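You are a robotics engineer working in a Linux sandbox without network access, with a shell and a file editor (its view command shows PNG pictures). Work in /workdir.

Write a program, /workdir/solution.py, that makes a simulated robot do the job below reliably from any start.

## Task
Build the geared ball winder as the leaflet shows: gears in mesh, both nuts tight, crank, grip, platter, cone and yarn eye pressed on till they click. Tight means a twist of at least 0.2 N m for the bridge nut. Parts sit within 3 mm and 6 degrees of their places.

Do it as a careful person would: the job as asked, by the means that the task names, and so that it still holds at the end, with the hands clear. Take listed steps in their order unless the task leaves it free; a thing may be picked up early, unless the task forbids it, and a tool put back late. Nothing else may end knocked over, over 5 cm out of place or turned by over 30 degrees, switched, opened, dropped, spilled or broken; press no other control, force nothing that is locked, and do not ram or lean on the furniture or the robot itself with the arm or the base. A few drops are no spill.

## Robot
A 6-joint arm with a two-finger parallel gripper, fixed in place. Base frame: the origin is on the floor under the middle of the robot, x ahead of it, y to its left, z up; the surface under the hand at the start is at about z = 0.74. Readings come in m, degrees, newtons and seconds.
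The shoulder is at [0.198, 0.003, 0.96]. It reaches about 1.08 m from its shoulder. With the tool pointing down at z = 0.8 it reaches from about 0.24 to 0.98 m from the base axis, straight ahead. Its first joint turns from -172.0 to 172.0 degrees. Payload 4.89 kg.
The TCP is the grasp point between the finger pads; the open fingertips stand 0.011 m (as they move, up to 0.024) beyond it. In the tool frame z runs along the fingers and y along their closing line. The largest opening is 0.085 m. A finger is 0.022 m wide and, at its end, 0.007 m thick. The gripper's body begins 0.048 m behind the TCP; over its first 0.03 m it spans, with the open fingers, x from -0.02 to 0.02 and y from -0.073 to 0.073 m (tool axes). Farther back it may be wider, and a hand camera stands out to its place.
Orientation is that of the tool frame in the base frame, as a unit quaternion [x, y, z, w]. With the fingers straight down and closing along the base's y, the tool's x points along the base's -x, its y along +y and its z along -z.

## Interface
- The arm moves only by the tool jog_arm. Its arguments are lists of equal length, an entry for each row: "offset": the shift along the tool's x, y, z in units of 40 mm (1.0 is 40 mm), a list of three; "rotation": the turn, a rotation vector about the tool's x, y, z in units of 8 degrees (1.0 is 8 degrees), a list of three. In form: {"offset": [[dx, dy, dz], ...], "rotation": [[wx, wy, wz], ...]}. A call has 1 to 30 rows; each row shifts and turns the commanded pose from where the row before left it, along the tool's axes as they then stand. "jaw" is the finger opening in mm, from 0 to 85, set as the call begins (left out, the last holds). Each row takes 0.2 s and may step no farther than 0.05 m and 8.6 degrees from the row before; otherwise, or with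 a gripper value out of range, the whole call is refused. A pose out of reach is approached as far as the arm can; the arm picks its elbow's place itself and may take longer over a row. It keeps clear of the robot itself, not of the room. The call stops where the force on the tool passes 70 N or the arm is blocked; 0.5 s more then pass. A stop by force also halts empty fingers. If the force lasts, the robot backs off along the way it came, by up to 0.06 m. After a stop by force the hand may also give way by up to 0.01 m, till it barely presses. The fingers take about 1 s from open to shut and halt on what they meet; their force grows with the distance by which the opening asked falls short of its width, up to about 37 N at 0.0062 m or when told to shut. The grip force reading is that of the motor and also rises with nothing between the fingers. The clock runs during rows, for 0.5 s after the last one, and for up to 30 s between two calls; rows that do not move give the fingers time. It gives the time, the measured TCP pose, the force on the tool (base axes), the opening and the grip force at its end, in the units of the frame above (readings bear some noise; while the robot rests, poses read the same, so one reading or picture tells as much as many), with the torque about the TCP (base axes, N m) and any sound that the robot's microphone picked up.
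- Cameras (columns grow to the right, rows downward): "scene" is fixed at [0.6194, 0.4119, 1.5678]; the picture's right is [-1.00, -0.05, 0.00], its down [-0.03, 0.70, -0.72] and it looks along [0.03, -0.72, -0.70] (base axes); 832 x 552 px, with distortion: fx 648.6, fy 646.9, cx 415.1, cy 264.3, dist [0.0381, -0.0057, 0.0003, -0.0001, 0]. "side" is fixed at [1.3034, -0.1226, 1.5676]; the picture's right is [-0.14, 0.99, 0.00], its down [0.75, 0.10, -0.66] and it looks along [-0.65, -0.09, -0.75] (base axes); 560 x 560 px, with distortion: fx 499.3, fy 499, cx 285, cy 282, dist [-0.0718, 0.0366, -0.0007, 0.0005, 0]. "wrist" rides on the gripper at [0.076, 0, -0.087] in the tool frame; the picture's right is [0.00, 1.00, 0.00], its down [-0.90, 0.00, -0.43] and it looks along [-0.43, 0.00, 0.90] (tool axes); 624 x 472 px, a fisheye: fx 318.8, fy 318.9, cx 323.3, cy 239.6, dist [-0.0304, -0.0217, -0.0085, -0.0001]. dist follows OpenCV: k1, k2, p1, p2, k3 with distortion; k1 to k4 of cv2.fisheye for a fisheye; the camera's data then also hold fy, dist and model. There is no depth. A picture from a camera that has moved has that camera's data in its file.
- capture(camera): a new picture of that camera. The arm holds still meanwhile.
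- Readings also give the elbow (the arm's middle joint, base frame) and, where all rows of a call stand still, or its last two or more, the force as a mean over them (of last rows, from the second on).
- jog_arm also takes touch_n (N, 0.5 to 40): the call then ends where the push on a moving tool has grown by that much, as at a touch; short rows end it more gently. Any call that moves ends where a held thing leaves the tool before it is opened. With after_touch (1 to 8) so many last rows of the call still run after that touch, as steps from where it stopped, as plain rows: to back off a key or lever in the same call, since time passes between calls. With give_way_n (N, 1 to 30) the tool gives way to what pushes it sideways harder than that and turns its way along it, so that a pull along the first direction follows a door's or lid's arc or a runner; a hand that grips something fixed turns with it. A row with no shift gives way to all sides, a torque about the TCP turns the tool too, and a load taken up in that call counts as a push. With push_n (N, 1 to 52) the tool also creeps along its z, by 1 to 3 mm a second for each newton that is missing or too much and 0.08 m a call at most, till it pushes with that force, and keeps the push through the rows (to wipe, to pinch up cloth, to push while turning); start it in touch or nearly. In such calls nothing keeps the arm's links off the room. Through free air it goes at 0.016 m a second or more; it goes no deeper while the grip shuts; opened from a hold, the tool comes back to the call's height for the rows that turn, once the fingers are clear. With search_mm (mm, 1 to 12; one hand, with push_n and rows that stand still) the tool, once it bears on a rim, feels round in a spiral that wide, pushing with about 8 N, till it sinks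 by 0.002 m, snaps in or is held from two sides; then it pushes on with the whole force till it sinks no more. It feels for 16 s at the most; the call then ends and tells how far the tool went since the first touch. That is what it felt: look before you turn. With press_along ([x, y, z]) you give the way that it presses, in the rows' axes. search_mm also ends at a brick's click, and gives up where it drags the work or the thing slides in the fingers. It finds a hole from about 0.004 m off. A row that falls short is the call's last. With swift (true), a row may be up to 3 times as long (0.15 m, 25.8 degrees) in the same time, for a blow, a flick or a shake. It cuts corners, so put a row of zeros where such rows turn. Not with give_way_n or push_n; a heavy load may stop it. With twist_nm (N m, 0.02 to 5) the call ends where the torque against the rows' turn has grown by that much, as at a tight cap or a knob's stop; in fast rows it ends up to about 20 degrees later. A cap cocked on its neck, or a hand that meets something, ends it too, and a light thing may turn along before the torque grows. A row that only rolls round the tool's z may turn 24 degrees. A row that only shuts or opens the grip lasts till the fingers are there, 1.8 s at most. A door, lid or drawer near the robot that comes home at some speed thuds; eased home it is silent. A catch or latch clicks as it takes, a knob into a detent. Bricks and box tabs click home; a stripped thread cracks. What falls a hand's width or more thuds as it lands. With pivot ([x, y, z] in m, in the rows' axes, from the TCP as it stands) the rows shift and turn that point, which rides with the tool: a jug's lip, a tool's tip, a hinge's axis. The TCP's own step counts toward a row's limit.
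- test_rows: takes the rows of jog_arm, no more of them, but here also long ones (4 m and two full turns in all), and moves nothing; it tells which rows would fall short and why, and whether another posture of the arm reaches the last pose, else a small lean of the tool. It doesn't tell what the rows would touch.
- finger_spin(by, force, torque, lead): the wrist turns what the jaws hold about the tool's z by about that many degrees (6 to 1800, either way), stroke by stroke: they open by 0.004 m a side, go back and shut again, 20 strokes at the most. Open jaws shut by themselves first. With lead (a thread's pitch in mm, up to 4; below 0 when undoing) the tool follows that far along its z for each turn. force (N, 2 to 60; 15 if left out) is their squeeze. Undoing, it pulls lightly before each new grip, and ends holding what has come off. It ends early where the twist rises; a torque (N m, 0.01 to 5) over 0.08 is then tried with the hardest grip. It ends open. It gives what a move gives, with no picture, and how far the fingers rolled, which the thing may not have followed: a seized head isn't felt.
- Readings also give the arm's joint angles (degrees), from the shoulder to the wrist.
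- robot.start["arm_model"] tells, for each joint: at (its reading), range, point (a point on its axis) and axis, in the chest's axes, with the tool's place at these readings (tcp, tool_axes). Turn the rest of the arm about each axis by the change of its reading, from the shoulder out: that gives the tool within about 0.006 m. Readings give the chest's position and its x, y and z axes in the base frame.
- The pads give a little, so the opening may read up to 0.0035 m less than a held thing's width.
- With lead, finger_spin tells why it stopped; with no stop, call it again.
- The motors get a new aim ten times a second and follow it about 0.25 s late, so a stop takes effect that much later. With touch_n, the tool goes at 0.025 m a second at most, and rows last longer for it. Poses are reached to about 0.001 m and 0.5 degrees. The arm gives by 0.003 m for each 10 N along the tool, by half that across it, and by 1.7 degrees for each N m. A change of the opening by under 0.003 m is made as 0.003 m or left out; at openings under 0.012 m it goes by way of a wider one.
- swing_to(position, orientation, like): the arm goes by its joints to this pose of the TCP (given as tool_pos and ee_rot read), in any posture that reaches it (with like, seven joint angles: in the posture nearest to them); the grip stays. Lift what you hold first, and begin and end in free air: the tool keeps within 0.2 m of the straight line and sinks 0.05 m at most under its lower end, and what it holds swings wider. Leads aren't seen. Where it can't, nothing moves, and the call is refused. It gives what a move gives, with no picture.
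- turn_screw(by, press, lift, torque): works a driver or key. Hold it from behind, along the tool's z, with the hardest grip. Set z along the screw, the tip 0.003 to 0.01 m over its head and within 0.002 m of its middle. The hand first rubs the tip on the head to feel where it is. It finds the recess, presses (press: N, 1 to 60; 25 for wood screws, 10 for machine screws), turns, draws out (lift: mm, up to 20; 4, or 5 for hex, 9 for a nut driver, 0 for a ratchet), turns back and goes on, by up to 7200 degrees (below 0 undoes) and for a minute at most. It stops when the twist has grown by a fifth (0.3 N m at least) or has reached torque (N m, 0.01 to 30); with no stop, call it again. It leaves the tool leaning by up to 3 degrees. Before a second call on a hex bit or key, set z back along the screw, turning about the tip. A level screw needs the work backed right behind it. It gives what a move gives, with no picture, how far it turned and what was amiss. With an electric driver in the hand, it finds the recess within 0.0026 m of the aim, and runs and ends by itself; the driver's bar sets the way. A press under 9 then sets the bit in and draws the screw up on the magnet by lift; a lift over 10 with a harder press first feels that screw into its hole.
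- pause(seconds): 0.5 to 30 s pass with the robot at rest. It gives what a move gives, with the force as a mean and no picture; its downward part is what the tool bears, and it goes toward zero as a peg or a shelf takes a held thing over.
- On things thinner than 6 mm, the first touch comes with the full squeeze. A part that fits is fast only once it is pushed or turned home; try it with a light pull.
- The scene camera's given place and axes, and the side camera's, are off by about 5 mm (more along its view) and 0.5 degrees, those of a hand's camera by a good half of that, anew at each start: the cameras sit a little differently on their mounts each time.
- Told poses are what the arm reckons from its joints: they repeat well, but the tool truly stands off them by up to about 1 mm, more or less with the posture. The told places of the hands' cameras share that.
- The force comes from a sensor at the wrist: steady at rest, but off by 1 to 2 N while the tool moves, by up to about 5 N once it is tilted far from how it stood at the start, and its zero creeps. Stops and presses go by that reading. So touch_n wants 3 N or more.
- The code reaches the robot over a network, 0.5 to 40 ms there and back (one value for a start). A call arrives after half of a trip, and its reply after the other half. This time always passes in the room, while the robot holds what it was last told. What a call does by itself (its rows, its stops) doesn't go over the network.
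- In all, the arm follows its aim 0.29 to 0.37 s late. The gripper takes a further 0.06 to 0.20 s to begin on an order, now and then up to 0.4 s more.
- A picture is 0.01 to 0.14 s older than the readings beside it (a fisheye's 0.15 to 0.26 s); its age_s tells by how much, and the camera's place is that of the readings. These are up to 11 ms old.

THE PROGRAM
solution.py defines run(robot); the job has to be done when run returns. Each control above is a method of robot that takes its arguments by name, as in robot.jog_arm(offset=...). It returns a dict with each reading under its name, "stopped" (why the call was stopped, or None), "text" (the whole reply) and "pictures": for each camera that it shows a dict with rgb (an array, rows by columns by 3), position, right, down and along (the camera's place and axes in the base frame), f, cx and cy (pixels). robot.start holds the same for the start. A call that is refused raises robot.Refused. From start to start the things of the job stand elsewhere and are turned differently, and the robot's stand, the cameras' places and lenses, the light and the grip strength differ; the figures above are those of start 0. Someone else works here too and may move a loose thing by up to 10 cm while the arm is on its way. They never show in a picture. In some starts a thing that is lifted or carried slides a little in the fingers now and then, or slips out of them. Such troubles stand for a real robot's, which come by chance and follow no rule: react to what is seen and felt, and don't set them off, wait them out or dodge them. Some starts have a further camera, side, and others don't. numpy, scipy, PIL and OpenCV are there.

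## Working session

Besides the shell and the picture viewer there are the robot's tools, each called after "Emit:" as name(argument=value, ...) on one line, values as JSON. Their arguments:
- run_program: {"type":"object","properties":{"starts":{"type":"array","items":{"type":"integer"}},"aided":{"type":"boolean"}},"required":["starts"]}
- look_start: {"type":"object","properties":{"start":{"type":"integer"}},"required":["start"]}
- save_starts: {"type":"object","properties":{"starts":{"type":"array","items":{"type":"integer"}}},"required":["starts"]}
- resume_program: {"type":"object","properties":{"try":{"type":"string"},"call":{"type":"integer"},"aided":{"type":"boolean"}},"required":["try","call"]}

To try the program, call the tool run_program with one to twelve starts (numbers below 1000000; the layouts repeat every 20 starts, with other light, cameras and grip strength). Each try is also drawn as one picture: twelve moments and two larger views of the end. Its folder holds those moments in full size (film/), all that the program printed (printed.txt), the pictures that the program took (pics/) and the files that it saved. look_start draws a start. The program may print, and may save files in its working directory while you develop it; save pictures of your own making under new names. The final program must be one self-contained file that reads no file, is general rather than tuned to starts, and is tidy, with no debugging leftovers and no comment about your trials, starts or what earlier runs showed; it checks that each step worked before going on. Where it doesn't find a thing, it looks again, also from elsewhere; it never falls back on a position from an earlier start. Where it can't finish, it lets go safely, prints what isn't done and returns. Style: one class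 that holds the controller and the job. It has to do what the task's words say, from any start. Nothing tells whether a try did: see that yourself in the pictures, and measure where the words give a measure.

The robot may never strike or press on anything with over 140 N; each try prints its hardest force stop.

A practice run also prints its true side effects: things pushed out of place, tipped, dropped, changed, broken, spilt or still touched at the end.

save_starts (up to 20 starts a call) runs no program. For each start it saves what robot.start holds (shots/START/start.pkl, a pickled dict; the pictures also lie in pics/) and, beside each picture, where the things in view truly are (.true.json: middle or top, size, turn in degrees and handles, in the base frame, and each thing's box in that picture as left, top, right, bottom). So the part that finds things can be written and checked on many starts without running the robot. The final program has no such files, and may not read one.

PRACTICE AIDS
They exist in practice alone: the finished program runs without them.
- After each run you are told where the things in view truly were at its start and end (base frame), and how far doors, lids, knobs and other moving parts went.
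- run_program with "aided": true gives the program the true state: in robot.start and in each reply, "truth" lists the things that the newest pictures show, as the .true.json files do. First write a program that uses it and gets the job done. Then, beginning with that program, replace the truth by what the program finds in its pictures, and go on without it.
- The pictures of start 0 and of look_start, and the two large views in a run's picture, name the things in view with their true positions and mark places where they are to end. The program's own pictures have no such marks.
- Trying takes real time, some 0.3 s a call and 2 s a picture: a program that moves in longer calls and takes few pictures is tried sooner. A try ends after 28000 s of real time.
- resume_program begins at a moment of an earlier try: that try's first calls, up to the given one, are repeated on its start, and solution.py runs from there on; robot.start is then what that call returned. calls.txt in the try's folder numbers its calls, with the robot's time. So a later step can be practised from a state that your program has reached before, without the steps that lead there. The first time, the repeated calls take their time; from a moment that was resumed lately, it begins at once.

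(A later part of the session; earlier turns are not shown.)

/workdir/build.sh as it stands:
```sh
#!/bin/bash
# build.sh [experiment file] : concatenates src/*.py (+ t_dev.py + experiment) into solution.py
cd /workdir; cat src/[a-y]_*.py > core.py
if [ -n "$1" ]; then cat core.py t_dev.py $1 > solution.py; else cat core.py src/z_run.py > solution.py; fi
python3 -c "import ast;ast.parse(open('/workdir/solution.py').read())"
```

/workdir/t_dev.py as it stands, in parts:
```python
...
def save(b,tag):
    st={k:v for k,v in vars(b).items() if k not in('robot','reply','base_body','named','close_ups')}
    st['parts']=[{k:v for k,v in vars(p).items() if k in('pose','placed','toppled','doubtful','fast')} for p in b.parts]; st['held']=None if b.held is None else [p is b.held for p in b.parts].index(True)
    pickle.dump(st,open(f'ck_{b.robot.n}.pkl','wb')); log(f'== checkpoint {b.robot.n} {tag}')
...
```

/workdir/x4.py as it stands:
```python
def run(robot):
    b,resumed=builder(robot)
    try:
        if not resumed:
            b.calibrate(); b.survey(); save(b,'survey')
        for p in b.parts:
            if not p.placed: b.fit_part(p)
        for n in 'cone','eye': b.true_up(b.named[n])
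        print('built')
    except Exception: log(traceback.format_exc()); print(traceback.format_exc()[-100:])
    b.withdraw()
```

```bash
cd /workdir && cat src/i_job.py; grep -v test_rows runs/038_start4303/calls.txt | awk '$2>850' | tr '\n' ';' | cut -c1-6000; ls runs/038_start4303/pics | tail -60 | tr '\n' ' '
```

```text
    # ------------------------------------------------------------ the job

    def pick_up(self, part):
        """Takes an upright part from above; stands a toppled one up, or moves one that is hard to get at."""
        tilt = angle_between(part.pose[:3, 2], Z)
        plan, upright = self.top_grasp(part) if tilt < 55 else None, tilt < 25
        if plan:
            if part.name == "cone":
                self.true_up(self.named["crank"])
            self.take(part, *plan)
            return
        if not upright and self.on_board(carried(part.pose, part.body.middle)):
            plan = self.righting(part)
        plan = plan or self.freeing(part) or (not upright and self.righting(part))
        if not plan:
            part.doubtful = True
            self.in_vain.clear()
            self.shove(part)
            raise RuntimeError(f"there is no room to take the {part.name}")
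        self.take(part, *plan[:2])
        self.set_down(plan[2])

    def put_on(self, part):
        """Puts the held part on its seat, makes it fast and lets it go."""
        seat = self.hover()
        self.insert(seat)
        if part.joint == "press":
            self.press_till_click(part, (12, 19, 25, 31, 38))
        elif part.joint == "thread":
            self.screw_down(seat)
        self.let_go()
        self.check_seat(part)

    def grasp_in_place(self, part):
        """Closes the fingers on a part that sits on the winder."""
        plan = self.top_grasp(part)
        if not plan:
            self.in_vain.clear()
            raise RuntimeError(f"there is no room to turn the {part.name}")
        self.close_on(part, *plan)
        self.in_vain.clear()

    def make_fast(self, part):
        """Presses or screws home a part that sits loose on its seat."""
        if part.joint == "press":
            self.press_from_above(part)
        else:
            self.grasp_in_place(part)
            self.screw_down(self.seat_of(part))
            self.let_go()
        self.check_seat(part)

    def true_up(self, part):
        """Turns a fitted part, with all that it drives, till it is seen to point as the leaflet shows."""
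        for attempt in range(6):
            try:
                self.refit_placed(self.close_views(carried(part.pose, part.body.middle), part.body.radius), part)
                twist = wrapped(heading((inverse(part.pose) @ self.seat_of(part))[:3, 0]), part.period)
                if abs(twist) < 2.8 + 0.4 * attempt:
                    return
                self.grasp_in_place(part)
                axis = shift(*self.held_pose()[:3, 3])
                self.move(axis @ turn(Z, np.clip(twist, -50, 50)) @ inverse(axis) @ self.aim, twist_nm=0.3)
                self.let_go()
            except RuntimeError:
                if self.held:
                    self.let_go()
                self.recover()
        print(f"The {part.name} may not point as the leaflet shows.")

    def recover(self):
        """After a setback: notes where a lost part fell, and raises the hand clear."""
        self.wait(2)
        if self.held and not self.holding():
            part, pose, self.held = self.held, self.held_pose(), None
            part.pose = shift(z=self.floor(pose[:3, 3]) - lowest(part.body, pose)) @ pose
            part.toppled = part.doubtful = True
        self.rise_clear(self.movers, 12)

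    def fit_part(self, part):
        """Works on one part till it is seen to sit on its seat and is fast there."""
        trouble, misses, searches = "it would not stay on its place", 0, 0
        for _ in range(36):
            try:
                if self.held and misses > 1:
                    misses = 0
                    self.put_aside()
                elif self.held:
                    misses, searches = misses + 1, 0
                    self.put_on(part)
                elif part.pose is None or part.doubtful or part.toppled:
                    searches += 1
                    self.locate(part, SEEN if searches % 3 else SURE)
                elif part.fast and self.on_seat(part, 2.5 if part.joint == "loose" else 3.5):
                    part.placed = True
                    return
                elif self.on_seat(part, SLACK[part.joint]):
                    self.make_fast(part)
                else:
                    part.fast, misses = part.joint == "loose", 0
                    self.pick_up(part)
            except (RuntimeError, LookupError, ValueError) as setback:
                if isinstance(setback, LookupError) and isinstance(trouble, LookupError):
                    raise
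                trouble = setback
                self.recover()
        raise RuntimeError(f"the {part.name} is not fitted: {trouble}")

    def withdraw(self):
        """Lets go of whatever is held, and takes the open hand back to where it started."""
        for _ in range(3):
            try:
                self.recover()
                if self.held:
                    self.put_aside()
                self.ready_jaw(85)
                self.travel(self.home)
                return
            except RuntimeError as setback:
                print(f"The hand is not clear yet: {setback}.")

    def build(self):
        """Does the whole job, or as much of it as can be done, and tells how it ended."""
        try:
            self.calibrate()
            self.survey()
            for part in self.parts:
                self.fit_part(part)
            for name in "cone", "eye":
                self.true_up(self.named[name])
            print("The winder is built.")
        except Exception as trouble:
            print(f"Stopped, as {trouble}. Not fitted: {', '.join(p.name for p in self.parts if not p.placed)}.")
        self.withdraw()
321 850.4 s jog_arm;323 853.0 s jog_arm;324 854.0 s jog_arm;325 854.0 s capture;326 855.5 s jog_arm;327 857.9 s jog_arm;329 860.1 s jog_arm;330 861.0 s jog_arm;331 861.1 s capture;333 864.7 s jog_arm;334 865.6 s jog_arm;335 865.6 s capture;336 870.0 s jog_arm;338 872.0 s jog_arm;339 872.9 s jog_arm;340 873.0 s capture;341 874.3 s jog_arm;342 877.0 s jog_arm;343 879.7 s jog_arm;344 881.3 s jog_arm;345 882.2 s jog_arm;346 882.2 s capture;348 890.9 s jog_arm;349 892.1 s jog_arm;350 895.6 s jog_arm;352 898.9 s jog_arm;353 899.8 s jog_arm;354 899.8 s capture;356 903.6 s jog_arm;357 904.5 s jog_arm;358 904.6 s capture;363 937.6 s jog_arm;365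 941.8 s jog_arm;366 942.7 s jog_arm;367 942.8 s capture;368 944.0 s jog_arm;369 946.7 s jog_arm;370 949.5 s jog_arm;371 951.2 s jog_arm;372 952.1 s jog_arm;373 952.2 s capture;375 959.4 s jog_arm;376 960.4 s jog_arm;377 960.4 s capture;378 965.2 s jog_arm;379 967.2 s jog_arm;382 969.2 s jog_arm;383 970.7 s jog_arm;384 971.9 s jog_arm;385 974.8 s jog_arm;387 978.5 s jog_arm;388 979.4 s jog_arm;389 979.4 s capture;391 983.2 s jog_arm;392 984.1 s jog_arm;393 984.1 s capture;394 995.8 s jog_arm;396 998.8 s jog_arm;397 999.8 s jog_arm;398 999.8 s capture;399 1001.1 s jog_arm;400 1003.9 s jog_arm;401 1006.6 s jog_arm;402 1008.1 s jog_arm;403 1009.1 s jog_arm;404 1009.1 s capture;406 1017.8 s jog_arm;407 1021.0 s jog_arm;408 1021.9 s jog_arm;409 1021.9 s capture;410 1024.5 s jog_arm;411 1026.7 s jog_arm;412 1028.8 s jog_arm;413 1031.0 s jog_arm;414 1031.9 s jog_arm;415 1034.3 s jog_arm;416 1035.8 s jog_arm;417 1036.8 s jog_arm;418 1036.8 s capture;419 1039.7 s jog_arm;421 1045.8 s jog_arm;422 1046.7 s jog_arm;423 1046.8 s capture;425 1050.4 s jog_arm;426 1051.3 s jog_arm;427 1051.4 s capture;428 1060.7 s jog_arm;430 1061.9 s jog_arm;431 1062.8 s jog_arm;432 1062.9 s capture;433 1064.3 s jog_arm;434 1067.0 s jog_arm;435 1069.7 s jog_arm;436 1071.3 s jog_arm;437 1072.2 s jog_arm;438 1072.2 s capture;440 1081.1 s jog_arm;441 1087.7 s jog_arm;442 1088.8 s jog_arm;443 1090.4 s jog_arm;444 1094.0 s jog_arm;446 1096.2 s jog_arm;447 1097.1 s jog_arm;448 1097.1 s capture;450 1100.8 s jog_arm;451 1101.7 s jog_arm;452 1101.7 s capture;454 1112.7 s jog_arm;455 1113.6 s jog_arm;456 1113.6 s capture;458 1115.5 s jog_arm;459 1116.5 s jog_arm;460 1116.5 s capture;462 1118.3 s jog_arm;463 1119.2 s jog_arm;464 1119.3 s capture;466 1134.3 s jog_arm;467 1135.3 s jog_arm;468 1135.3 s capture;470 1137.4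 s jog_arm;471 1138.3 s jog_arm;472 1138.4 s capture;474 1140.4 s jog_arm;475 1141.3 s jog_arm;476 1141.4 s capture;478 1143.6 s jog_arm;479 1144.5 s jog_arm;480 1144.6 s capture;482 1147.2 s jog_arm;483 1148.2 s jog_arm;484 1148.2 s capture;486 1150.3 s jog_arm;487 1151.2 s jog_arm;488 1151.2 s capture;490 1153.3 s jog_arm;491 1154.3 s jog_arm;492 1154.3 s capture;494 1156.4 s jog_arm;495 1157.3 s jog_arm;496 1157.3 s capture;498 1160.1 s jog_arm;499 1162.0 s jog_arm;500 1162.0 s capture;502 1163.9 s jog_arm;503 1164.8 s jog_arm;504 1164.8 s capture;506 1166.7 s jog_arm;507 1167.6 s jog_arm;508 1167.6 s capture;510 1169.7 s jog_arm;511 1170.7 s jog_arm;512 1170.7 s capture;514 1203.2 s jog_arm;515 1204.1 s jog_arm;516 1204.1 s capture;518 1207.8 s jog_arm;519 1208.7 s jog_arm;520 1208.8 s capture;522 1242.8 s jog_arm;523 1243.7 s jog_arm;524 1243.7 s capture;526 1247.3 s jog_arm;527 1248.3 s jog_arm;528 1248.3 s capture;530 1282.1 s jog_arm;531 1283.0 s jog_arm;532 1283.1 s capture;534 1286.8 s jog_arm;535 1287.7 s jog_arm;536 1287.8 s capture;538 1324.0 s jog_arm;539 1324.9 s jog_arm;540 1324.9 s capture;542 1326.9 s jog_arm;543 1327.9 s jog_arm;544 1327.9 s capture;546 1330.1 s jog_arm;547 1331.0 s jog_arm;548 1331.1 s capture;550 1333.3 s jog_arm;551 1334.2 s jog_arm;552 1334.2 s capture;554 1336.4 s jog_arm;555 1337.3 s jog_arm;556 1337.4 s capture;558 1339.3 s jog_arm;559 1340.2 s jog_arm;560 1340.2 s capture;589 1347.2 s jog_arm;590 1348.1 s jog_arm;591 1348.1 s capture;638 1357.1 s jog_arm;639 1358.0 s jog_arm;640 1358.1 s capture;642 1360.0 s jog_arm;643 1360.9 s jog_arm;644 1361.0 s capture;646 1363.1 s jog_arm;647 1364.1 s jog_arm;648 1364.1 s capture;650 1366.2 s jog_arm;651 1367.1 s jog_arm;652 1367.2 s capture;654 1369.0 s jog_arm;655 1369.9 s jog_arm;656 1370.0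 s capture;658 1372.0 s jog_arm;659 1373.0 s jog_arm;660 1373.0 s capture;662 1375.0 s jog_arm;663 1375.9 s jog_arm;664 1376.0 s capture;666 1377.8 s jog_arm;667 1378.8 s jog_arm;668 1378.8 s capture;670 1381.0 s jog_arm;671 1382.0 s jog_arm;672 1382.0 s capture;674 1384.2 s jog_arm;675 1385.1 s jog_arm;676 1385.2 s capture;678 1387.2 s jog_arm;679 1388.2 s jog_arm;680 1388.2 s capture;682 1390.1 s jog_arm;683 1391.1 s jog_arm;684 1391.1 s capture;686 1393.0 s jog_arm;687 1394.0 s jog_arm;688 1394.0 s capture;690 1396.2 s jog_arm;691 1397.2 s jog_arm;692 1397.2 s capture;694 1399.3 s jog_arm;695 1400.3 s jog_arm;696 1400.3 s capture;698 1402.5 s jog_arm;699 1403.4 s jog_arm;700 1403.4 s capture;702 1406.2 s jog_arm;703 1407.1 s jog_arm;704 1407.2 s capture;706 1409.9 s jog_arm;707 1410.9 s jog_arm;708 1410.9 s capture;710 1413.0 s jog_arm;711 1414.0 s jog_arm;712 1414.0 s capture;714 1420.5 s jog_arm;715 1421.5 s jog_arm;716 1421.5 s capture;718 1457.5 s jog_arm;719 1458.5 s jog_arm;720 1458.5 s capture;722 1462.3 s jog_arm;723 1463.2 s jog_arm;724 1463.2 s capture;725 1494.4 s jog_arm;727 1497.8 s jog_arm;728 1498.7 s jog_arm;729 1498.8 s capture;731 1502.5 s jog_arm;732 1503.4 s jog_arm;733 1503.4 s capture;735 1514.5 s jog_arm;736 1515.4 s jog_arm;737 1515.5 s capture;739 1517.2 s jog_arm;740 1518.2 s jog_arm;741 1518.2 s capture;743 1520.0 s jog_arm;744 1520.9 s jog_arm;745 1521.0 s capture;747 1534.9 s jog_arm;748 1535.8 s jog_arm;749 1535.8 s capture;751 1537.9 s jog_arm;752 1538.9 s jog_arm;753 1538.9 s capture;755 1540.9 s jog_arm;756 1541.8 s jog_arm;757 1541.9 s capture;759 1544.2 s jog_arm;760 1545.2 s jog_arm;761 1545.2 s capture;763 1547.9 s jog_arm;764 1548.8 s jog_arm;765 1548.9 s capture;767 1551.0 s
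808_wrist.json 808_wrist.png 812_wrist.json 812_wrist.png 816_wrist.json 816_wrist.png 820_wrist.json 820_wrist.png 824_wrist.json 824_wrist.png 828_wrist.json 828_wrist.png 832_wrist.json 832_wrist.png 836_wrist.json 836_wrist.png 840_wrist.json 840_wrist.png 844_wrist.json 844_wrist.png 848_wrist.json 848_wrist.png 853_wrist.json 853_wrist.png 857_wrist.json 857_wrist.png 861_wrist.json 861_wrist.png 865_wrist.json 865_wrist.png 870_wrist.json 870_wrist.png 874_wrist.json 874_wrist.png 879_wrist.json 879_wrist.png 883_wrist.json 883_wrist.png 887_wrist.json 887_wrist.png 891_wrist.json 891_wrist.png 895_wrist.json 895_wrist.png 899_wrist.json 899_wrist.png 930_wrist.json 930_wrist.png 979_wrist.json 979_wrist.png 983_wrist.json 983_wrist.png 987_wrist.json 987_wrist.png 991_wrist.json 991_wrist.png 995_wrist.json 995_wrist.png 999_wrist.json 999_wrist.png 
```

```bash
cd /workdir && cat > mont.py <<'E'
import sys
from PIL import Image, ImageDraw
run=sys.argv[1]; ns=sys.argv[2:]
W=4; w,h=468,354
im=Image.new('RGB',(W*w,((len(ns)+W-1)//W)*h))
import glob
for i,n in enumerate(ns):
    f=glob.glob(f'runs/{run}/pics/{int(n):03d}_*.png')[0]
    a=Image.open(f).convert('RGB').resize((w,h)); ImageDraw.Draw(a).text((4,4),n,fill=(255,255,0))
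    im.paste(a,((i%W)*w,(i//W)*h))
im.save('/tmp/mont.png')
E
python3 mont.py 038_start4303 354 358 367 373 377 389 393 398 404 409 418 423 427 432 438 448
```

```text
Traceback (most recent call last):
  File "/workdir/mont.py", line 8, in <module>
    f=glob.glob(f'runs/{run}/pics/{int(n):03d}_*.png')[0]
      ~~~~~~~~~~~~~~~~~~~~~~~~~~~~~~~~~~~~~~~~~~~~~~~~^^^
IndexError: list index out of range
```

View /tmp/mont.png

```text
The path /tmp/mont.png does not exist. Please provide a valid path.
```

```bash
cd /workdir && ls runs/038_start4303/pics | grep png | sort -n | tr '\n' ' ' | cut -c1-2500; grep capture runs/038_start4303/calls.txt | wc -l;  ls runs/038_start4303/pics | grep png | wc -l; cat pic.py | head -30
```

```text
000_scene.png 000_side.png 000_wrist.png 005_wrist.png 010_wrist.png 016_wrist.png 021_wrist.png 025_wrist.png 032_wrist.png 043_wrist.png 048_wrist.png 053_wrist.png 057_wrist.png 062_wrist.png 066_wrist.png 071_wrist.png 075_wrist.png 080_wrist.png 084_wrist.png 089_wrist.png 093_wrist.png 098_wrist.png 104_wrist.png 111_wrist.png 118_wrist.png 125_wrist.png 131_wrist.png 138_wrist.png 144_wrist.png 150_wrist.png 158_wrist.png 163_wrist.png 168_wrist.png 174_wrist.png 180_wrist.png 185_wrist.png 191_wrist.png 197_wrist.png 203_wrist.png 208_wrist.png 215_wrist.png 220_wrist.png 227_wrist.png 231_wrist.png 238_wrist.png 242_wrist.png 249_wrist.png 253_wrist.png 260_wrist.png 265_wrist.png 271_wrist.png 277_wrist.png 283_wrist.png 289_wrist.png 295_wrist.png 299_wrist.png 313_wrist.png 317_wrist.png 323_wrist.png 327_wrist.png 339_wrist.png 344_wrist.png 350_wrist.png 354_wrist.png 364_wrist.png 370_wrist.png 376_wrist.png 380_wrist.png 385_wrist.png 391_wrist.png 400_wrist.png 404_wrist.png 413_wrist.png 420_wrist.png 424_wrist.png 436_wrist.png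 440_wrist.png 446_wrist.png 452_wrist.png 457_wrist.png 466_wrist.png 471_wrist.png 475_wrist.png 481_wrist.png 487_wrist.png 497_wrist.png 501_wrist.png 505_wrist.png 509_wrist.png 514_wrist.png 518_wrist.png 522_wrist.png 526_wrist.png 530_wrist.png 534_wrist.png 538_wrist.png 542_wrist.png 546_wrist.png 550_wrist.png 554_wrist.png 558_wrist.png 562_wrist.png 567_wrist.png 571_wrist.png 575_wrist.png 579_wrist.png 584_wrist.png 588_wrist.png 592_wrist.png 596_wrist.png 600_wrist.png 604_wrist.png 608_wrist.png 612_wrist.png 644_wrist.png 693_wrist.png 697_wrist.png 701_wrist.png 705_wrist.png 709_wrist.png 713_wrist.png 717_wrist.png 721_wrist.png 725_wrist.png 729_wrist.png 733_wrist.png 737_wrist.png 741_wrist.png 745_wrist.png 749_wrist.png 753_wrist.png 757_wrist.png 761_wrist.png 765_wrist.png 770_wrist.png 774_wrist.png 778_wrist.png 784_wrist.png 788_wrist.png 792_wrist.png 796_wrist.png 800_wrist.png 804_wrist.png 808_wrist.png 812_wrist.png 816_wrist.png 820_wrist.png 824_wrist.png 828_wrist.png 832_wrist.png 836_wrist.png 840_wrist.png 844_wrist.png 848_wrist.png 853_wrist.png 857_wrist.png 861_wrist.png 865_wrist.png 870_wrist.png 874_wrist.png 879_wrist.png 883_wrist.png 887_wrist.png 891_wrist.png 895_wrist.png 899_wrist.png 930_wrist.png 979_wrist.png 983_wrist.png 987_wrist.png 991_wrist.png 995_wrist.png 999_wrist.png 1003_wrist.png 1007_wrist.png 1011_wrist.png 1015_wrist.png 1019_wrist.png 1023
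189
192
"""pic.py run n1 n2 ... : wrist pictures after those calls (by order of captures in log) side by side"""
import sys,re,glob,cv2,numpy as np
def files(run):
    caps=[int(m) for m in re.findall(r'#(\d+) capture',open(f'/workdir/runs/{run}/log.txt').read())]
    f=sorted(glob.glob(f'/workdir/runs/{run}/pics/*.png'),key=lambda x:int(x.split('/')[-1].split('_')[0]))
    f=[x for x in f if not x.split('/')[-1].startswith('000')]
    return dict(zip(caps,f[-len(caps):]))
if __name__=='__main__':
    F=files(sys.argv[1]); ims=[cv2.resize(cv2.imread(F[int(n)]),(624,472)) for n in sys.argv[2:]]
    ims=[(255*(i/255.)**.8).astype(np.uint8) for i in ims]
    while len(ims)%2: ims.append(ims[0]*0)
    cv2.imwrite('/workdir/v/a.png',np.vstack([np.hstack(ims[i:i+2]) for i in range(0,len(ims),2)]))
```

```bash
cd /workdir && cat > mont.py <<'E'
import sys, glob
from PIL import Image, ImageDraw
run=sys.argv[1]; ns=sys.argv[2:]
caps=[int(l.split()[0]) for l in open(f'runs/{run}/calls.txt') if 'capture' in l]
f=sorted(glob.glob(f'runs/{run}/pics/*.png'),key=lambda x:int(x.split('/')[-1].split('_')[0]))
f=[x for x in f if not x.split('/')[-1].startswith('000')]
F=dict(zip(caps,f[-len(caps):]))
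W=4; w,h=468,354
im=Image.new('RGB',(W*w,((len(ns)+W-1)//W)*h))
for i,n in enumerate(ns):
    a=Image.open(F[int(n)]).convert('RGB').resize((w,h)); ImageDraw.Draw(a).text((4,4),n,fill=(255,255,0))
    im.paste(a,((i%W)*w,(i//W)*h))
im.save('/tmp/mont.png')
E
python3 mont.py 038_start4303 354 358 367 373 377 389 393 398 404 409 418 423 427 432 438 448
```

```text
(no output)
```

View /tmp/mont.png

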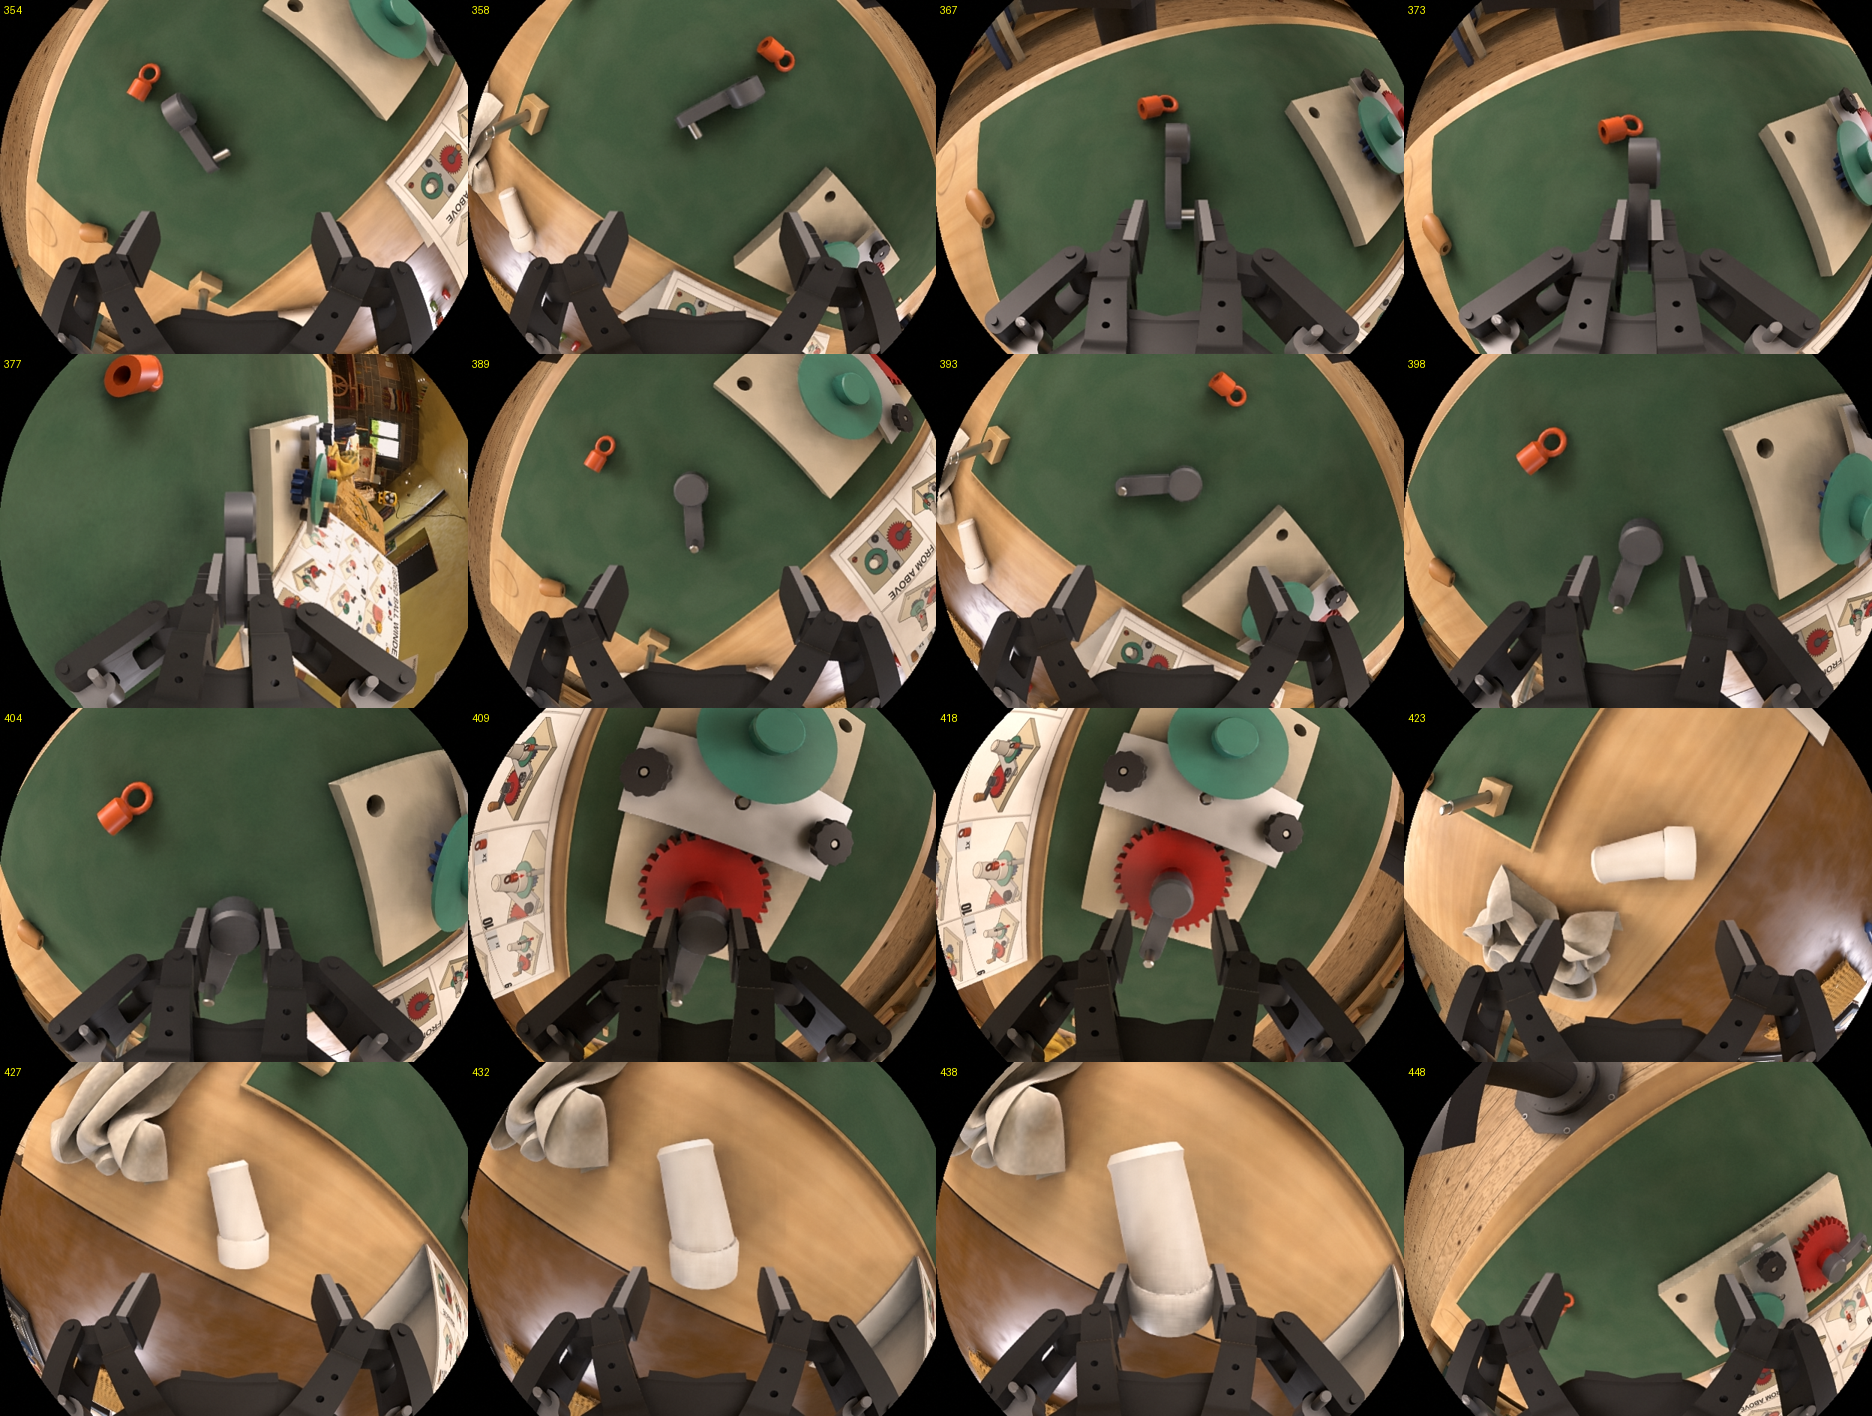

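```bash
cd /workdir && ./build.sh x4.py && cat src/d_arm.py
```

```text
# ---------------------------------------------------------------- the controller and the job

class WinderBuilder:
    """Drives the arm and builds the winder step by step as the leaflet shows."""

    def __init__(self, robot):
        self.robot = robot
        self.arm = robot.start["arm_model"]
        self.chest = frame(np.multiply(robot.start["chest position"], 1000), robot.start["chest axes"][2],
                           robot.start["chest axes"][0])
        self.tare = np.zeros(3)                         # what the force reads in free air
        self.clicks = 0                                 # how many the microphone has picked up
        self.read(robot.start)
        self.home = self.tool
        self.aim, self.aim_readings = self.tool, 1      # the commanded pose, and how many readings bear it out
        self.camera = inverse(self.tool) @ make_view(robot.start["pictures"]["wrist"]).pose
        self.mount = np.eye(4)                          # how the wrist camera sits off that told place on the hand
        self.base = None                                # the winder's base as it stands now
        self.board = None                               # the base as it first stood, for all that lies about it
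        self.base_body, self.room = base_solid(), surroundings()
        self.leaflet = leaflet_corners(0)[:4]           # the corners of its face, in the board's frame
        self.parts = kit_parts()
        self.named = {part.name: part for part in self.parts}
        self.held, self.grasp = None, None              # a grasp is the tool's pose in the part's frame and a width
        self.close_ups = []                             # the newest close views of a loose part
        self.in_vain = []                               # tool poses at which taking a part has just failed
        self.mat_colour = np.log([60, 75, 55])

    # ------------------------------------------------------------ readings and rows

    def read(self, reply):
        self.reply = reply
        self.tool = shift(*np.multiply(reply["tool_pos"], 1000))
        self.tool[:3, :3] = Rotation.from_quat(reply["ee_rot"]).as_matrix()
        self.force = np.array(reply.get("mean force", reply["contact_force"]), float) - self.tare
        self.gap = 1000 * reply["finger_gap"]
        self.joints = np.array(reply["joint angles"], float)
        self.clicks += "snap" in str(reply.get("heard"))

    def call(self, control, **arguments):
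        try:
            self.read(control(**arguments))
        except self.robot.Refused as refusal:
            raise RuntimeError(f"a move was refused ({refusal})") from refusal

    def lose_aim(self):
        """Reckons the commanded pose anew from the measured one and the give of the arm."""
        load = self.tool[:3, :3].T @ self.force * (length(self.force) > 2.5)
        self.aim, self.aim_readings = self.tool @ shift(*-load * (0.15, 0.15, 0.32)), 0

    def rows_to(self, poses):
        steps = np.array([difference(a, b) for a, b in zip([self.aim] + poses, poses)]).round(5)
        return {"offset": (steps[:, :3] / 40).tolist(), "rotation": (steps[:, 3:] / 8).tolist()}

    def jog(self, poses, **options):
        """Runs one row for each pose. Returns why the arm stopped early, or None."""
        for first in range(0, len(poses), 30):
            chunk = poses[first:first + 30]
            self.call(self.robot.jog_arm, **self.rows_to(chunk), **options)
            if any(reading.startswith("out of reach") for reading in self.reply):
                self.lose_aim()
                raise RuntimeError("the arm does not reach there")
            if self.reply["stopped"] or "push_n" in options:
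                self.lose_aim()
                return self.reply["stopped"]
            self.aim = chunk[-1]
        return None

    @staticmethod
    def line(start, goal, step, swing=7.5):
        way = difference(start, goal)
        count = int(max(1, np.ceil(length(way[:3]) / step), np.ceil(length(way[3:]) / swing)))
        return [nudged(start, way * k / count) for k in range(1, count + 1)]

    def move(self, goal, step=40.0, **options):
        return self.jog(self.line(self.aim, goal, step), **options)

    def wait(self, rows, **options):
        return self.jog([self.aim] * rows, **options)

    def set_jaw(self, gap):
        self.wait(3 + int(abs(gap - self.gap) / 15), jaw=float(np.clip(gap, 0, 85)))

    def settle(self):
        """Lets the arm come to rest in free air, and renews the force's zero and the reckoned commanded pose."""
        self.wait(1)
        self.tare, self.force = self.tare + self.force, np.zeros(3)
        self.aim_readings += 1
        error = difference(self.aim, self.tool)
        gain = 1.0 if length(error[:3]) > 2.5 else np.maximum(1 / self.aim_readings, (0.4, 0.4, 0.6, 0.4, 0.4, 0.4))
        self.aim = nudged(self.aim, gain * error)

    def look(self):
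        """A picture of the wrist camera, taken at rest."""
        self.settle()
        view = make_view(self.robot.capture(camera="wrist")["pictures"]["wrist"])
        view.told = self.tool @ self.camera
        view.pose = view.told @ self.mount
        view.covers = [(hand_solid(round(self.gap), False), self.tool)]
        self.mat_colour = tint_picture(view, self.mat_colour)
        blank_out(view, self.base, carried(self.board, self.leaflet), [part for part in self.parts if part.placed])
        return view

    # ------------------------------------------------------------ kinematics and travel

    def linkage(self, joints):
        """The joints' points and axes and the tool's pose at these joint angles."""
        pose, points, axes = self.chest, [], []
        for point, axis, angle in zip(np.multiply(self.arm["point"], 1000), self.arm["axis"], joints - self.arm["at"]):
            points.append(carried(pose, point))
            axes.append(pose[:3, :3] @ axis)
            pose = pose @ shift(*point) @ turn(axis, angle) @ shift(*-point)
        tool = frame(np.multiply(self.arm["tcp"], 1000), self.arm["tool_axes"][2], self.arm["tool_axes"][0])
        return np.array(points), np.array(axes), pose @ tool

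    def posture(self, goal, margin=6.0):
        """Joint angles that reach the pose in the arm's starting posture, or None."""
        joints = np.array(self.arm["at"], float)
        joints[0] += wrapped(heading(goal[:3, 3]) - heading(self.arm["tcp"]))
        for _ in range(30):
            points, axes, tool = self.linkage(joints)
            facing = inverse(tool) @ goal
            joints[-1] += heading([facing[0, 0] + facing[1, 1], facing[1, 0] - facing[0, 1]])
            tool = self.linkage(joints)[2]
            error = difference(tool, goal)
            if length(error) < 0.1:
                joints[-1] = wrapped(joints[-1])
                low, high = np.array(self.arm["range"]).T
                fits = (low == high) | ((joints > low + margin) & (joints < high - margin))
                return joints if fits.all() else None
            slopes = np.vstack([np.cross(axes, tool[:3, 3] - points).T * np.pi / 180, axes.T])
            step = np.linalg.lstsq(slopes, (error.reshape(2, 3) @ tool[:3, :3].T).ravel(), rcond=1e-3)[0]
            joints += step * min(1.0, 20 / np.abs(step).max())
        return None

    def others(self, part):
        """The other parts whose poses are known."""
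        return [other for other in self.parts if other is not part and other.pose is not None]

    def clearance(self, movers, without=None, far=15.0):
        """The least distance from the movers, given as (body, pose), to all else that is known."""
        things = [(self.base_body, self.base)] + [(body, self.board) for body in self.room.values()]
        things += [(part.body, part.pose) for part in self.others(self.held) if part is not without]
        for thing, mover in itertools.product(things, movers):
            far = distance_between(*mover, *thing, far)
        return far

    def passable(self, route):
        """Whether the robot's own check lets the arm follow a route."""
        return "would fall short" not in self.robot.test_rows(**self.rows_to(route[::-len(route) // 12][::-1]))

    def reachable(self, goal):
        """Whether the arm reaches the pose with its wrist and forearm clear of the room and of itself."""
        joints = self.posture(goal)
        if joints is None:
            return False
        points = carried(inverse(self.board), self.linkage(joints)[0][3:])
        links = np.vstack([np.linspace(a, b, 6) for a, b in zip(points, points[1:])][:2])
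        if any(piece_distances(body, links).min() < 68 for body in self.room.values()):
            return False
        if angle_between(goal[:3, 2], -Z) < 20:
            return True
        route = self.route(goal, goal[2, 3] + 60)
        return route is not None and self.passable(route)

    def held_pose(self, tool=None):
        return (self.tool if tool is None else tool) @ inverse(self.grasp.tool)

    def movers(self, tool):
        return [(hand_solid(round(self.gap)), tool)] + ([(self.held.body, self.held_pose(tool))] if self.held else [])

    def route(self, goal, height):
        """Up to the height, across with the wrist turning as its joints allow, and down to the goal."""
        start, end = (shift(z=max(0, height - pose[2, 3])) @ pose for pose in (self.aim, goal))
        first, last = self.posture(start, -20), self.posture(end, 0)
        if first is None or last is None:
            return None
        first[-1] = self.joints[-1] + wrapped(first[-1] - self.joints[-1])
        count = int(max(length(end[:3, 3] - start[:3, 3]) / 20, np.abs(last - first)[-3:].sum() / 7)) + 1
        across = [self.linkage(joints)[2] for joints in np.linspace(first, last, count + 1)[1:-1]]
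        for pose, place in zip(across, np.linspace(start[:3, 3], end[:3, 3], count + 1)[1:]):
            pose[:3, 3] = place
        return self.line(self.aim, start, 20) + across + [end] + self.line(end, goal, 20)

    def clear_route(self, goal, above=32.0):
        """The lowest route to the pose that keeps clear of everything known, and so far above the base's top on a
        longer way; or None."""
        needed = min(self.clearance(self.movers(pose), far=13.0) for pose in (self.aim, goal)) - 1
        height = min(self.aim[2, 3], goal[2, 3])
        if length((goal - self.aim)[:2, 3]) > 40:
            hang = max(pose[2, 3] - lowest(*mover) for pose in (self.aim, goal) for mover in self.movers(pose))
            height = max(height, self.base[2, 3] + above + hang)
        routes = (self.route(goal, height + rise) for rise in (0, 15, 30, 50, 75, 100, 130, 170, 220))
        tight = []
        for route in filter(None, routes):
            room = min(self.clearance(self.movers(pose), far=13.0) for pose in route)
            if room >= needed and self.passable(route):
                return route
            if min(needed, 1.0) <= room < needed:
                tight.append((room, route))
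        return next((route for _, route in sorted(tight, key=first_of, reverse=True) if self.passable(route)), None)

    def rise_clear(self, movers_at, room):
        """Goes straight up till the movers, given for each pose of the tool, have this much room about them."""
        rises = [shift(z=height) @ self.aim for height in range(0, 130, 10)]
        goal = next((up for up in rises if self.clearance(movers_at(up)) > room), rises[-1])
        if goal is not rises[0]:
            self.move(goal, 10)

    def ready_jaw(self, gap):
        """Sets the empty fingers to this opening, at a height where they meet nothing on their way to it."""
        if abs(gap - self.gap) > 1.5:
            hands = [hand_solid(round(between)) for between in np.linspace(self.gap, gap, 6)]
            self.rise_clear(lambda tool: [(hand, tool) for hand in hands], 6)
            self.set_jaw(gap)

    def travel(self, goal):
        """Goes to the pose by a clear route."""
        self.follow(self.clear_route(goal))

    def follow(self, route):
        """Runs along the route; slowly with a part in the hand, so that it would not be flung if it slipped. Backs
        off at the end if the part has come to bear on something."""
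        if route is None:
            raise RuntimeError("no clear way leads there")
        rows, stride = [self.aim], 12 if self.held else 42
        for pose, following in zip(route, route[1:] + [None]):
            step = None if following is None else difference(rows[-1], following)
            if step is None or length(step[:3]) > stride or length(step[3:]) > 8:
                rows += self.line(rows[-1], pose, stride + 3, 8.4)
        stopped = self.jog(rows[1:])
        if stopped:
            raise RuntimeError(f"the arm was stopped on its way ({stopped})")
        if self.held and self.force[2] > 7:
            self.move(shift(z=8 + self.force[2] / 2) @ self.aim, 10)

    @staticmethod
    def viewpoint(target, distance, side, slant):
        """The tool pose from which the camera sees the target, from the robot's side turned by side degrees."""
        toward = level(heading(-target) + side)
        tool = frame((0, 0, 0), -Z, toward) @ turn(Y, 25.5 - slant)
        return shift(*target - carried(tool @ CAMERA, (25, 0, distance))) @ tool

    # ------------------------------------------------------------ finding the base

    @staticmethod
    def likeliest_base(views):
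        """The score and the pose at which a plate of the base's size best interrupts the green mat."""
        grid = level_grid(700, 1100, 4.0) + (500, 0, 762)
        green, seen = 0, 0.01
        for view in views:
            pixels = project(view, grid)
            red, level_green, blue = np.moveaxis(sample(cv2.blur(view.rgb, (3, 3)), pixels), 2, 0)
            inside = in_picture(view, pixels)
            green = green + inside * np.clip((level_green - np.maximum(red, blue)) / (level_green + 10) / 0.12, 0, 1)
            seen = seen + inside
        green = np.float32(green / seen)
        found = []
        for angle in range(0, 180, 3):
            x, y = np.abs(np.moveaxis(np.dstack(np.mgrid[-180:181:4, -180:181:4][::-1]) @ turn(Z, angle)[:2, :2], 2, 0))
            plate = (x < 120) & (y < 72)
            rim = (x < 146) & (y < 98) & ~plate
            score = cv2.filter2D(green, -1, np.float32(rim / rim.sum() - 2 * plate / plate.sum()))
            best = np.unravel_index(score.argmax(), score.shape)
            found.append((score[best], shift(*grid[best][:2], 768) @ turn(Z, angle)))
        return max(found, key=first_of)

    def sight_base(self):
        """Fits the base to a view from high over where it is thought to be. Returns the view, if it shows the base."""
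        self.travel(self.viewpoint(self.base[:3, 3], 300, 0, 10))
        view = self.look()
        centre = self.likeliest_base([view])[1]
        poses = [fit_pose([view], self.base_body, centre @ turn(Z, angle), (6, 6, 5, 0, 0, 3),
                          reaches=(12, 8, 6, 4, 3, 2)) for angle in (0, 180)]
        support, pose = max(((edge_support([view], self.base_body, pose), pose) for pose in poses), key=first_of)
        if support < SEEN:
            return None
        self.move_base(pose)
        return view

    def move_base(self, pose):
        """Notes a new pose of the base, and of all that is built on it."""
        for part in self.parts:
            if part.placed:
                part.pose = pose @ inverse(self.base) @ part.pose
        self.base = pose

    def find_base(self):
        """Finds the base in the fixed cameras' pictures, else by looking about, and returns a close view of it."""
        views = [make_view(picture) for name, picture in self.robot.start["pictures"].items() if name != "wrist"]
        for attempt in range(4):
            score, self.base = self.likeliest_base(views)
            if self.base[:3, 1] @ self.base[:3, 3] < 0:
                self.base = self.base @ turn(Z, 180)
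            self.board = self.base
            view = self.sight_base() if score > 0.25 else None
            if view:
                self.board = self.base
                return view
            self.move(shift(z=max(0, 1120 - self.aim[2, 3])) @ self.aim)
            self.move(turn(Z, (-1) ** attempt * 20 * (attempt + 1)) @ self.aim)
            views = [make_view(self.robot.capture(camera="scene")["pictures"]["scene"]), self.look()]
        raise RuntimeError("the winder's base was not found")

    def feel_base(self):
        """The height of the base's top, by a light touch of the fingertips."""
        above = frame(carried(self.base, (-85, -40, tip_reach(20) + 12)), -Z, -self.base[:3, 1])
        self.ready_jaw(20)
        self.travel(above)
        touched = self.move(shift(z=-26) @ above, 1.5, touch_n=4)
        height = self.tool[2, 3] - tip_reach(self.gap)
        self.move(above, jaw=85)
        if not touched:
            raise RuntimeError("the base's top was not felt where it is seen")
        return height

    def fit_mount(self, views, height=None):
        """Fits the wrist camera's true seat and the base's pose to the views, keeping to the height if it is known."""
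        total, start = np.r_[difference(np.eye(4), self.mount), np.zeros(6)], self.base.copy()
        if height is not None:
            total[8], start[2, 3] = start[2, 3] - height, height
        for reach in (10, 8, 6, 4, 3) if height is None else (4, 3, 2, 2):
            rows = []
            for view in views:
                view.pose = nudged(view.told, total[:6])
                match = match_edges(view, self.base_body, nudged(start, total[6:]), reach, 600)
                if match:
                    def seen(step):
                        return inverse(nudged(view.told, (total + step)[:6])) @ nudged(start, (total + step)[6:])
                    rows.append((*edge_rows(view, match, seen, 12), match.weight))
            spread = [3, 3, 4, 0.4, 0.4, 0.4, 9, 9, 9 if height is None else 0.005, 0.002, 0.002, 3]
            total += robust_step(rows, reach / 4, -total, spread)
        self.mount, self.base = nudged(np.eye(4), total[:6]), nudged(start, total[6:])

    def find_leaflet(self):
        """Narrows the room that is left for the leaflet to where a picture shows its face."""
        centre = carried(self.board, (0, 215, 70))
        front = wrapped(heading(-self.board[:3, 1]) - heading(-centre))
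        views = [self.view_from(self.viewpoint(centre, 360, front, 45))]
        if views[0] is None:
            return
        face = solid([np.vstack([self.leaflet, self.leaflet + (0, 1, 0)])], spacing=4)
        guesses = [self.board @ shift(x, y) for x in range(-45, 46, 15) for y in range(-24, 25, 12)]
        poses = [fit_pose(views, face, guess, (9, 9, 0, 0, 0, 1.5), reaches=(8, 5, 3, 2)) for guess in guesses]
        support, pose = max(((edge_support(views, face, pose), pose) for pose in poses), key=first_of)
        if support > SEEN:
            corners = carried(inverse(self.board) @ pose, leaflet_corners(5))
            self.leaflet, self.room["leaflet"] = corners[:4], solid([corners], spacing=20)

    def calibrate(self):
        """Finds the base, and from several views of it how the wrist camera truly sits."""
        views = [self.find_base()]
        for side, slant in (-80, 30), (0, 50), (80, 30), (130, 15), (0, 0):
            goal = self.viewpoint(self.base[:3, 3], 210, side, slant)
            if self.reachable(goal):
                self.travel(goal)
                views.append(self.look())
        self.fit_mount(views)
        self.fit_mount(views, self.feel_base())
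        self.board = self.base
        self.find_leaflet()
```

Emit:
run_program(starts=[4303])

```text
start 4303: the program ran to its end; ended at 1439 s after 896 calls; force stops 0; side effects: none; picture: runs/039_start4303/film.png
truly, at the start (base frame, m): large gear middle [0.618, -0.021, 0.766], turned 58.0 degrees; middle gear middle [0.64, -0.138, 0.754], turned -135.0 degrees; small gear middle [0.728, -0.2, 0.766], turned 38.0 degrees; gear bridge middle [0.817, -0.074, 0.76], turned -135.0 degrees; bridge spacer middle [0.519, -0.196, 0.755], turned -73.0 degrees; bridge spacer middle [0.498, -0.121, 0.755], turned -71.0 degrees; guide pillar middle [0.301, -0.647, 0.792], turned -135.0 degrees; bridge nut middle [0.411, -0.278, 0.756], turned -153.0 degrees; bridge nut middle [0.465, -0.18, 0.756], turned -49.0 degrees; winder crank middle [0.211, -0.486, 0.761], turned 105.0 degrees; crank grip middle [0.172, -0.552, 0.76], turned -87.0 degrees; cone platter middle [0.343, -0.464, 0.758], turned -57.0 degrees; winding cone middle [0.426, -0.751, 0.761], turned -103.0 degrees; yarn eye middle [0.295, -0.398, 0.756], turned 141.0 degrees; ball winder base middle [0.538, -0.318, 0.777], turned -135.0 degrees; ball winder kit board middle [0.506, -0.286, 0.753], turned -135.0 degrees
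truly, at the end (base frame, m): large gear middle [0.58, -0.276, 0.789], turned 34.0 degrees; middle gear middle [0.531, -0.325, 0.777], turned -101.0 degrees; small gear middle [0.5, -0.355, 0.789], turned 14.0 degrees; gear bridge middle [0.53, -0.325, 0.787], turned -135.0 degrees; bridge spacer middle [0.571, -0.365, 0.776], turned -89.0 degrees; bridge spacer middle [0.492, -0.286, 0.776], turned -89.0 degrees; guide pillar middle [0.427, -0.353, 0.795], turned -122.0 degrees; bridge nut middle [0.57, -0.365, 0.799], turned 163.0 degrees; bridge nut middle [0.491, -0.285, 0.799], turned -79.0 degrees; winder crank middle [0.596, -0.259, 0.81], turned -134.0 degrees; crank grip middle [0.616, -0.239, 0.827], turned 28.0 degrees; cone platter middle [0.5, -0.355, 0.808], turned -41.0 degrees; winding cone middle [0.498, -0.357, 0.846], turned -136.0 degrees; yarn eye middle [0.427, -0.353, 0.845], turned 45.0 degrees; ball winder base middle [0.538, -0.318, 0.777], turned -135.0 degrees; ball winder kit board middle [0.506, -0.286, 0.753], turned -135.0 degrees
built
```

```bash
cd /workdir && cat tr.sh; ./tr.sh 039_start4303 cone 70 | grep -v "test:" | cut -c1-220 | head -90
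```

```text
#!/bin/bash
# tr.sh RUN part [n] : condensed trace of one part
awk -v P="> fit_part $2" 'index($0,P)==1{p=1} p' runs/$1/log.txt | grep -v -e '^>' -e capture -e 'jog_ar1 ' -e "'jaw': 85}" -e '^< spot' -e '^< locate' -e '^< recover' -e '^< align' -e '^< take' -e '^< let_go' | sed "s/'press_along': [^]]*]//; s/jog_ar/j/; s/; the commanded pose.*//; s/'s line, as far.*//" | cut -c1-${W:-140} | tail -n +${4:-1} | head -${3:-60}
  #333 t922 j5 {'jaw': 85.0} p[-61.8  -0.7  92.5] F[ 0.9 -0.8  0.1] g84.7   
  #335 t928 j26  p[396.5 234.   96.9] F[ 0.9 -1.2  0.4] g84.7   
  #339 t933 j13  p[378.6 239.5  96.8] F[ 0.5 -0.7 -0.3] g84.7   
< confirm 13s True 0.92 [360.14 263.62  -5.85] tilt91.0 yaw31.8  
< freeing 1s w46 o62 lean 0 cost 5.0 [  76.42 -111.29    2.15] tilt91.0 yaw1.8 
  #342 t944 j4 {'jaw': 62.0} p[378.7 239.6  96.7] F[ 0.6 -0.9 -0.3] g62.1   
  #344 t946 j2  p[366.7 252.5  44.5] F[ 0.6 -1.3  0.2] g62.1   
  #348 t950 j10 {'touch_n': 7} p[366.8 253.3   5.9] F[ 0.6 -0.4  0.9] g62.1   
  #349 t953 j7 {'jaw': 0} p[366.8 253.3   6. ] F[ 0.6 -0.3  2.5] g44.4   
< close_on 5s  sup 0.94
  #350 t955 j5 {'touch_n': 8} p[366.7 252.8  25. ] F[ 0.6 -1.2  0.2] g44.4   
< check_hand 2s in_hand [-12.51   0.03  12.29] axis[ 1.   -0.    0.02] x-90.5 sup 0.92  n43 
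  #354 t965 j30  p[209.5  48.8  57.8] F[ 1.  -1.1 -0.7] g44.4   
  #355 t971 j26  p[  77.  -123.8   25.4] F[ 0.9 -1.   0.9] g44.4   
< check_hand 2s in_hand [-12.24   0.05  11.03] axis[ 1.   -0.01  0.07] x-91.6 sup 0.95  n43 
  #359 t976 j6 {'touch_n': 3} p[  76.9 -122.6   13.5] F[ 0.1 -0.6  0.6] g44.4 stopped in row 6: TOUCH
  #360 t978 j4 {'jaw': 62.0} p[  76.9 -122.6   13.5] F[ 0.  -0.7  0.2] g62.1   
  #361 t980 j4  p[  76.6 -121.3   53. ] F[ 0.9 -0.9 -0.3] g62.1   
  #362 t982 j4 {'jaw': 85.0} p[  76.6 -121.3   53.1] F[ 0.9 -0.8 -0.2] g85.3   
  #364 t984 j6  p[  88.4 -143.5  103.8] F[ 0.6 -1.1 -0.3] g85.3   
  #368 t989 j13  p[  69.8 -146.5  105.4] F[ 0.3 -0.8  0.9] g85.3   
< confirm 5s True 0.96 [  76.47 -111.29    2.14] tilt91.0 yaw1.9  
< righting 21s 62 leans 30 61 cost 10.3 [  79.55 -157.43  -21.22] tilt0.0 yaw75.1 
```

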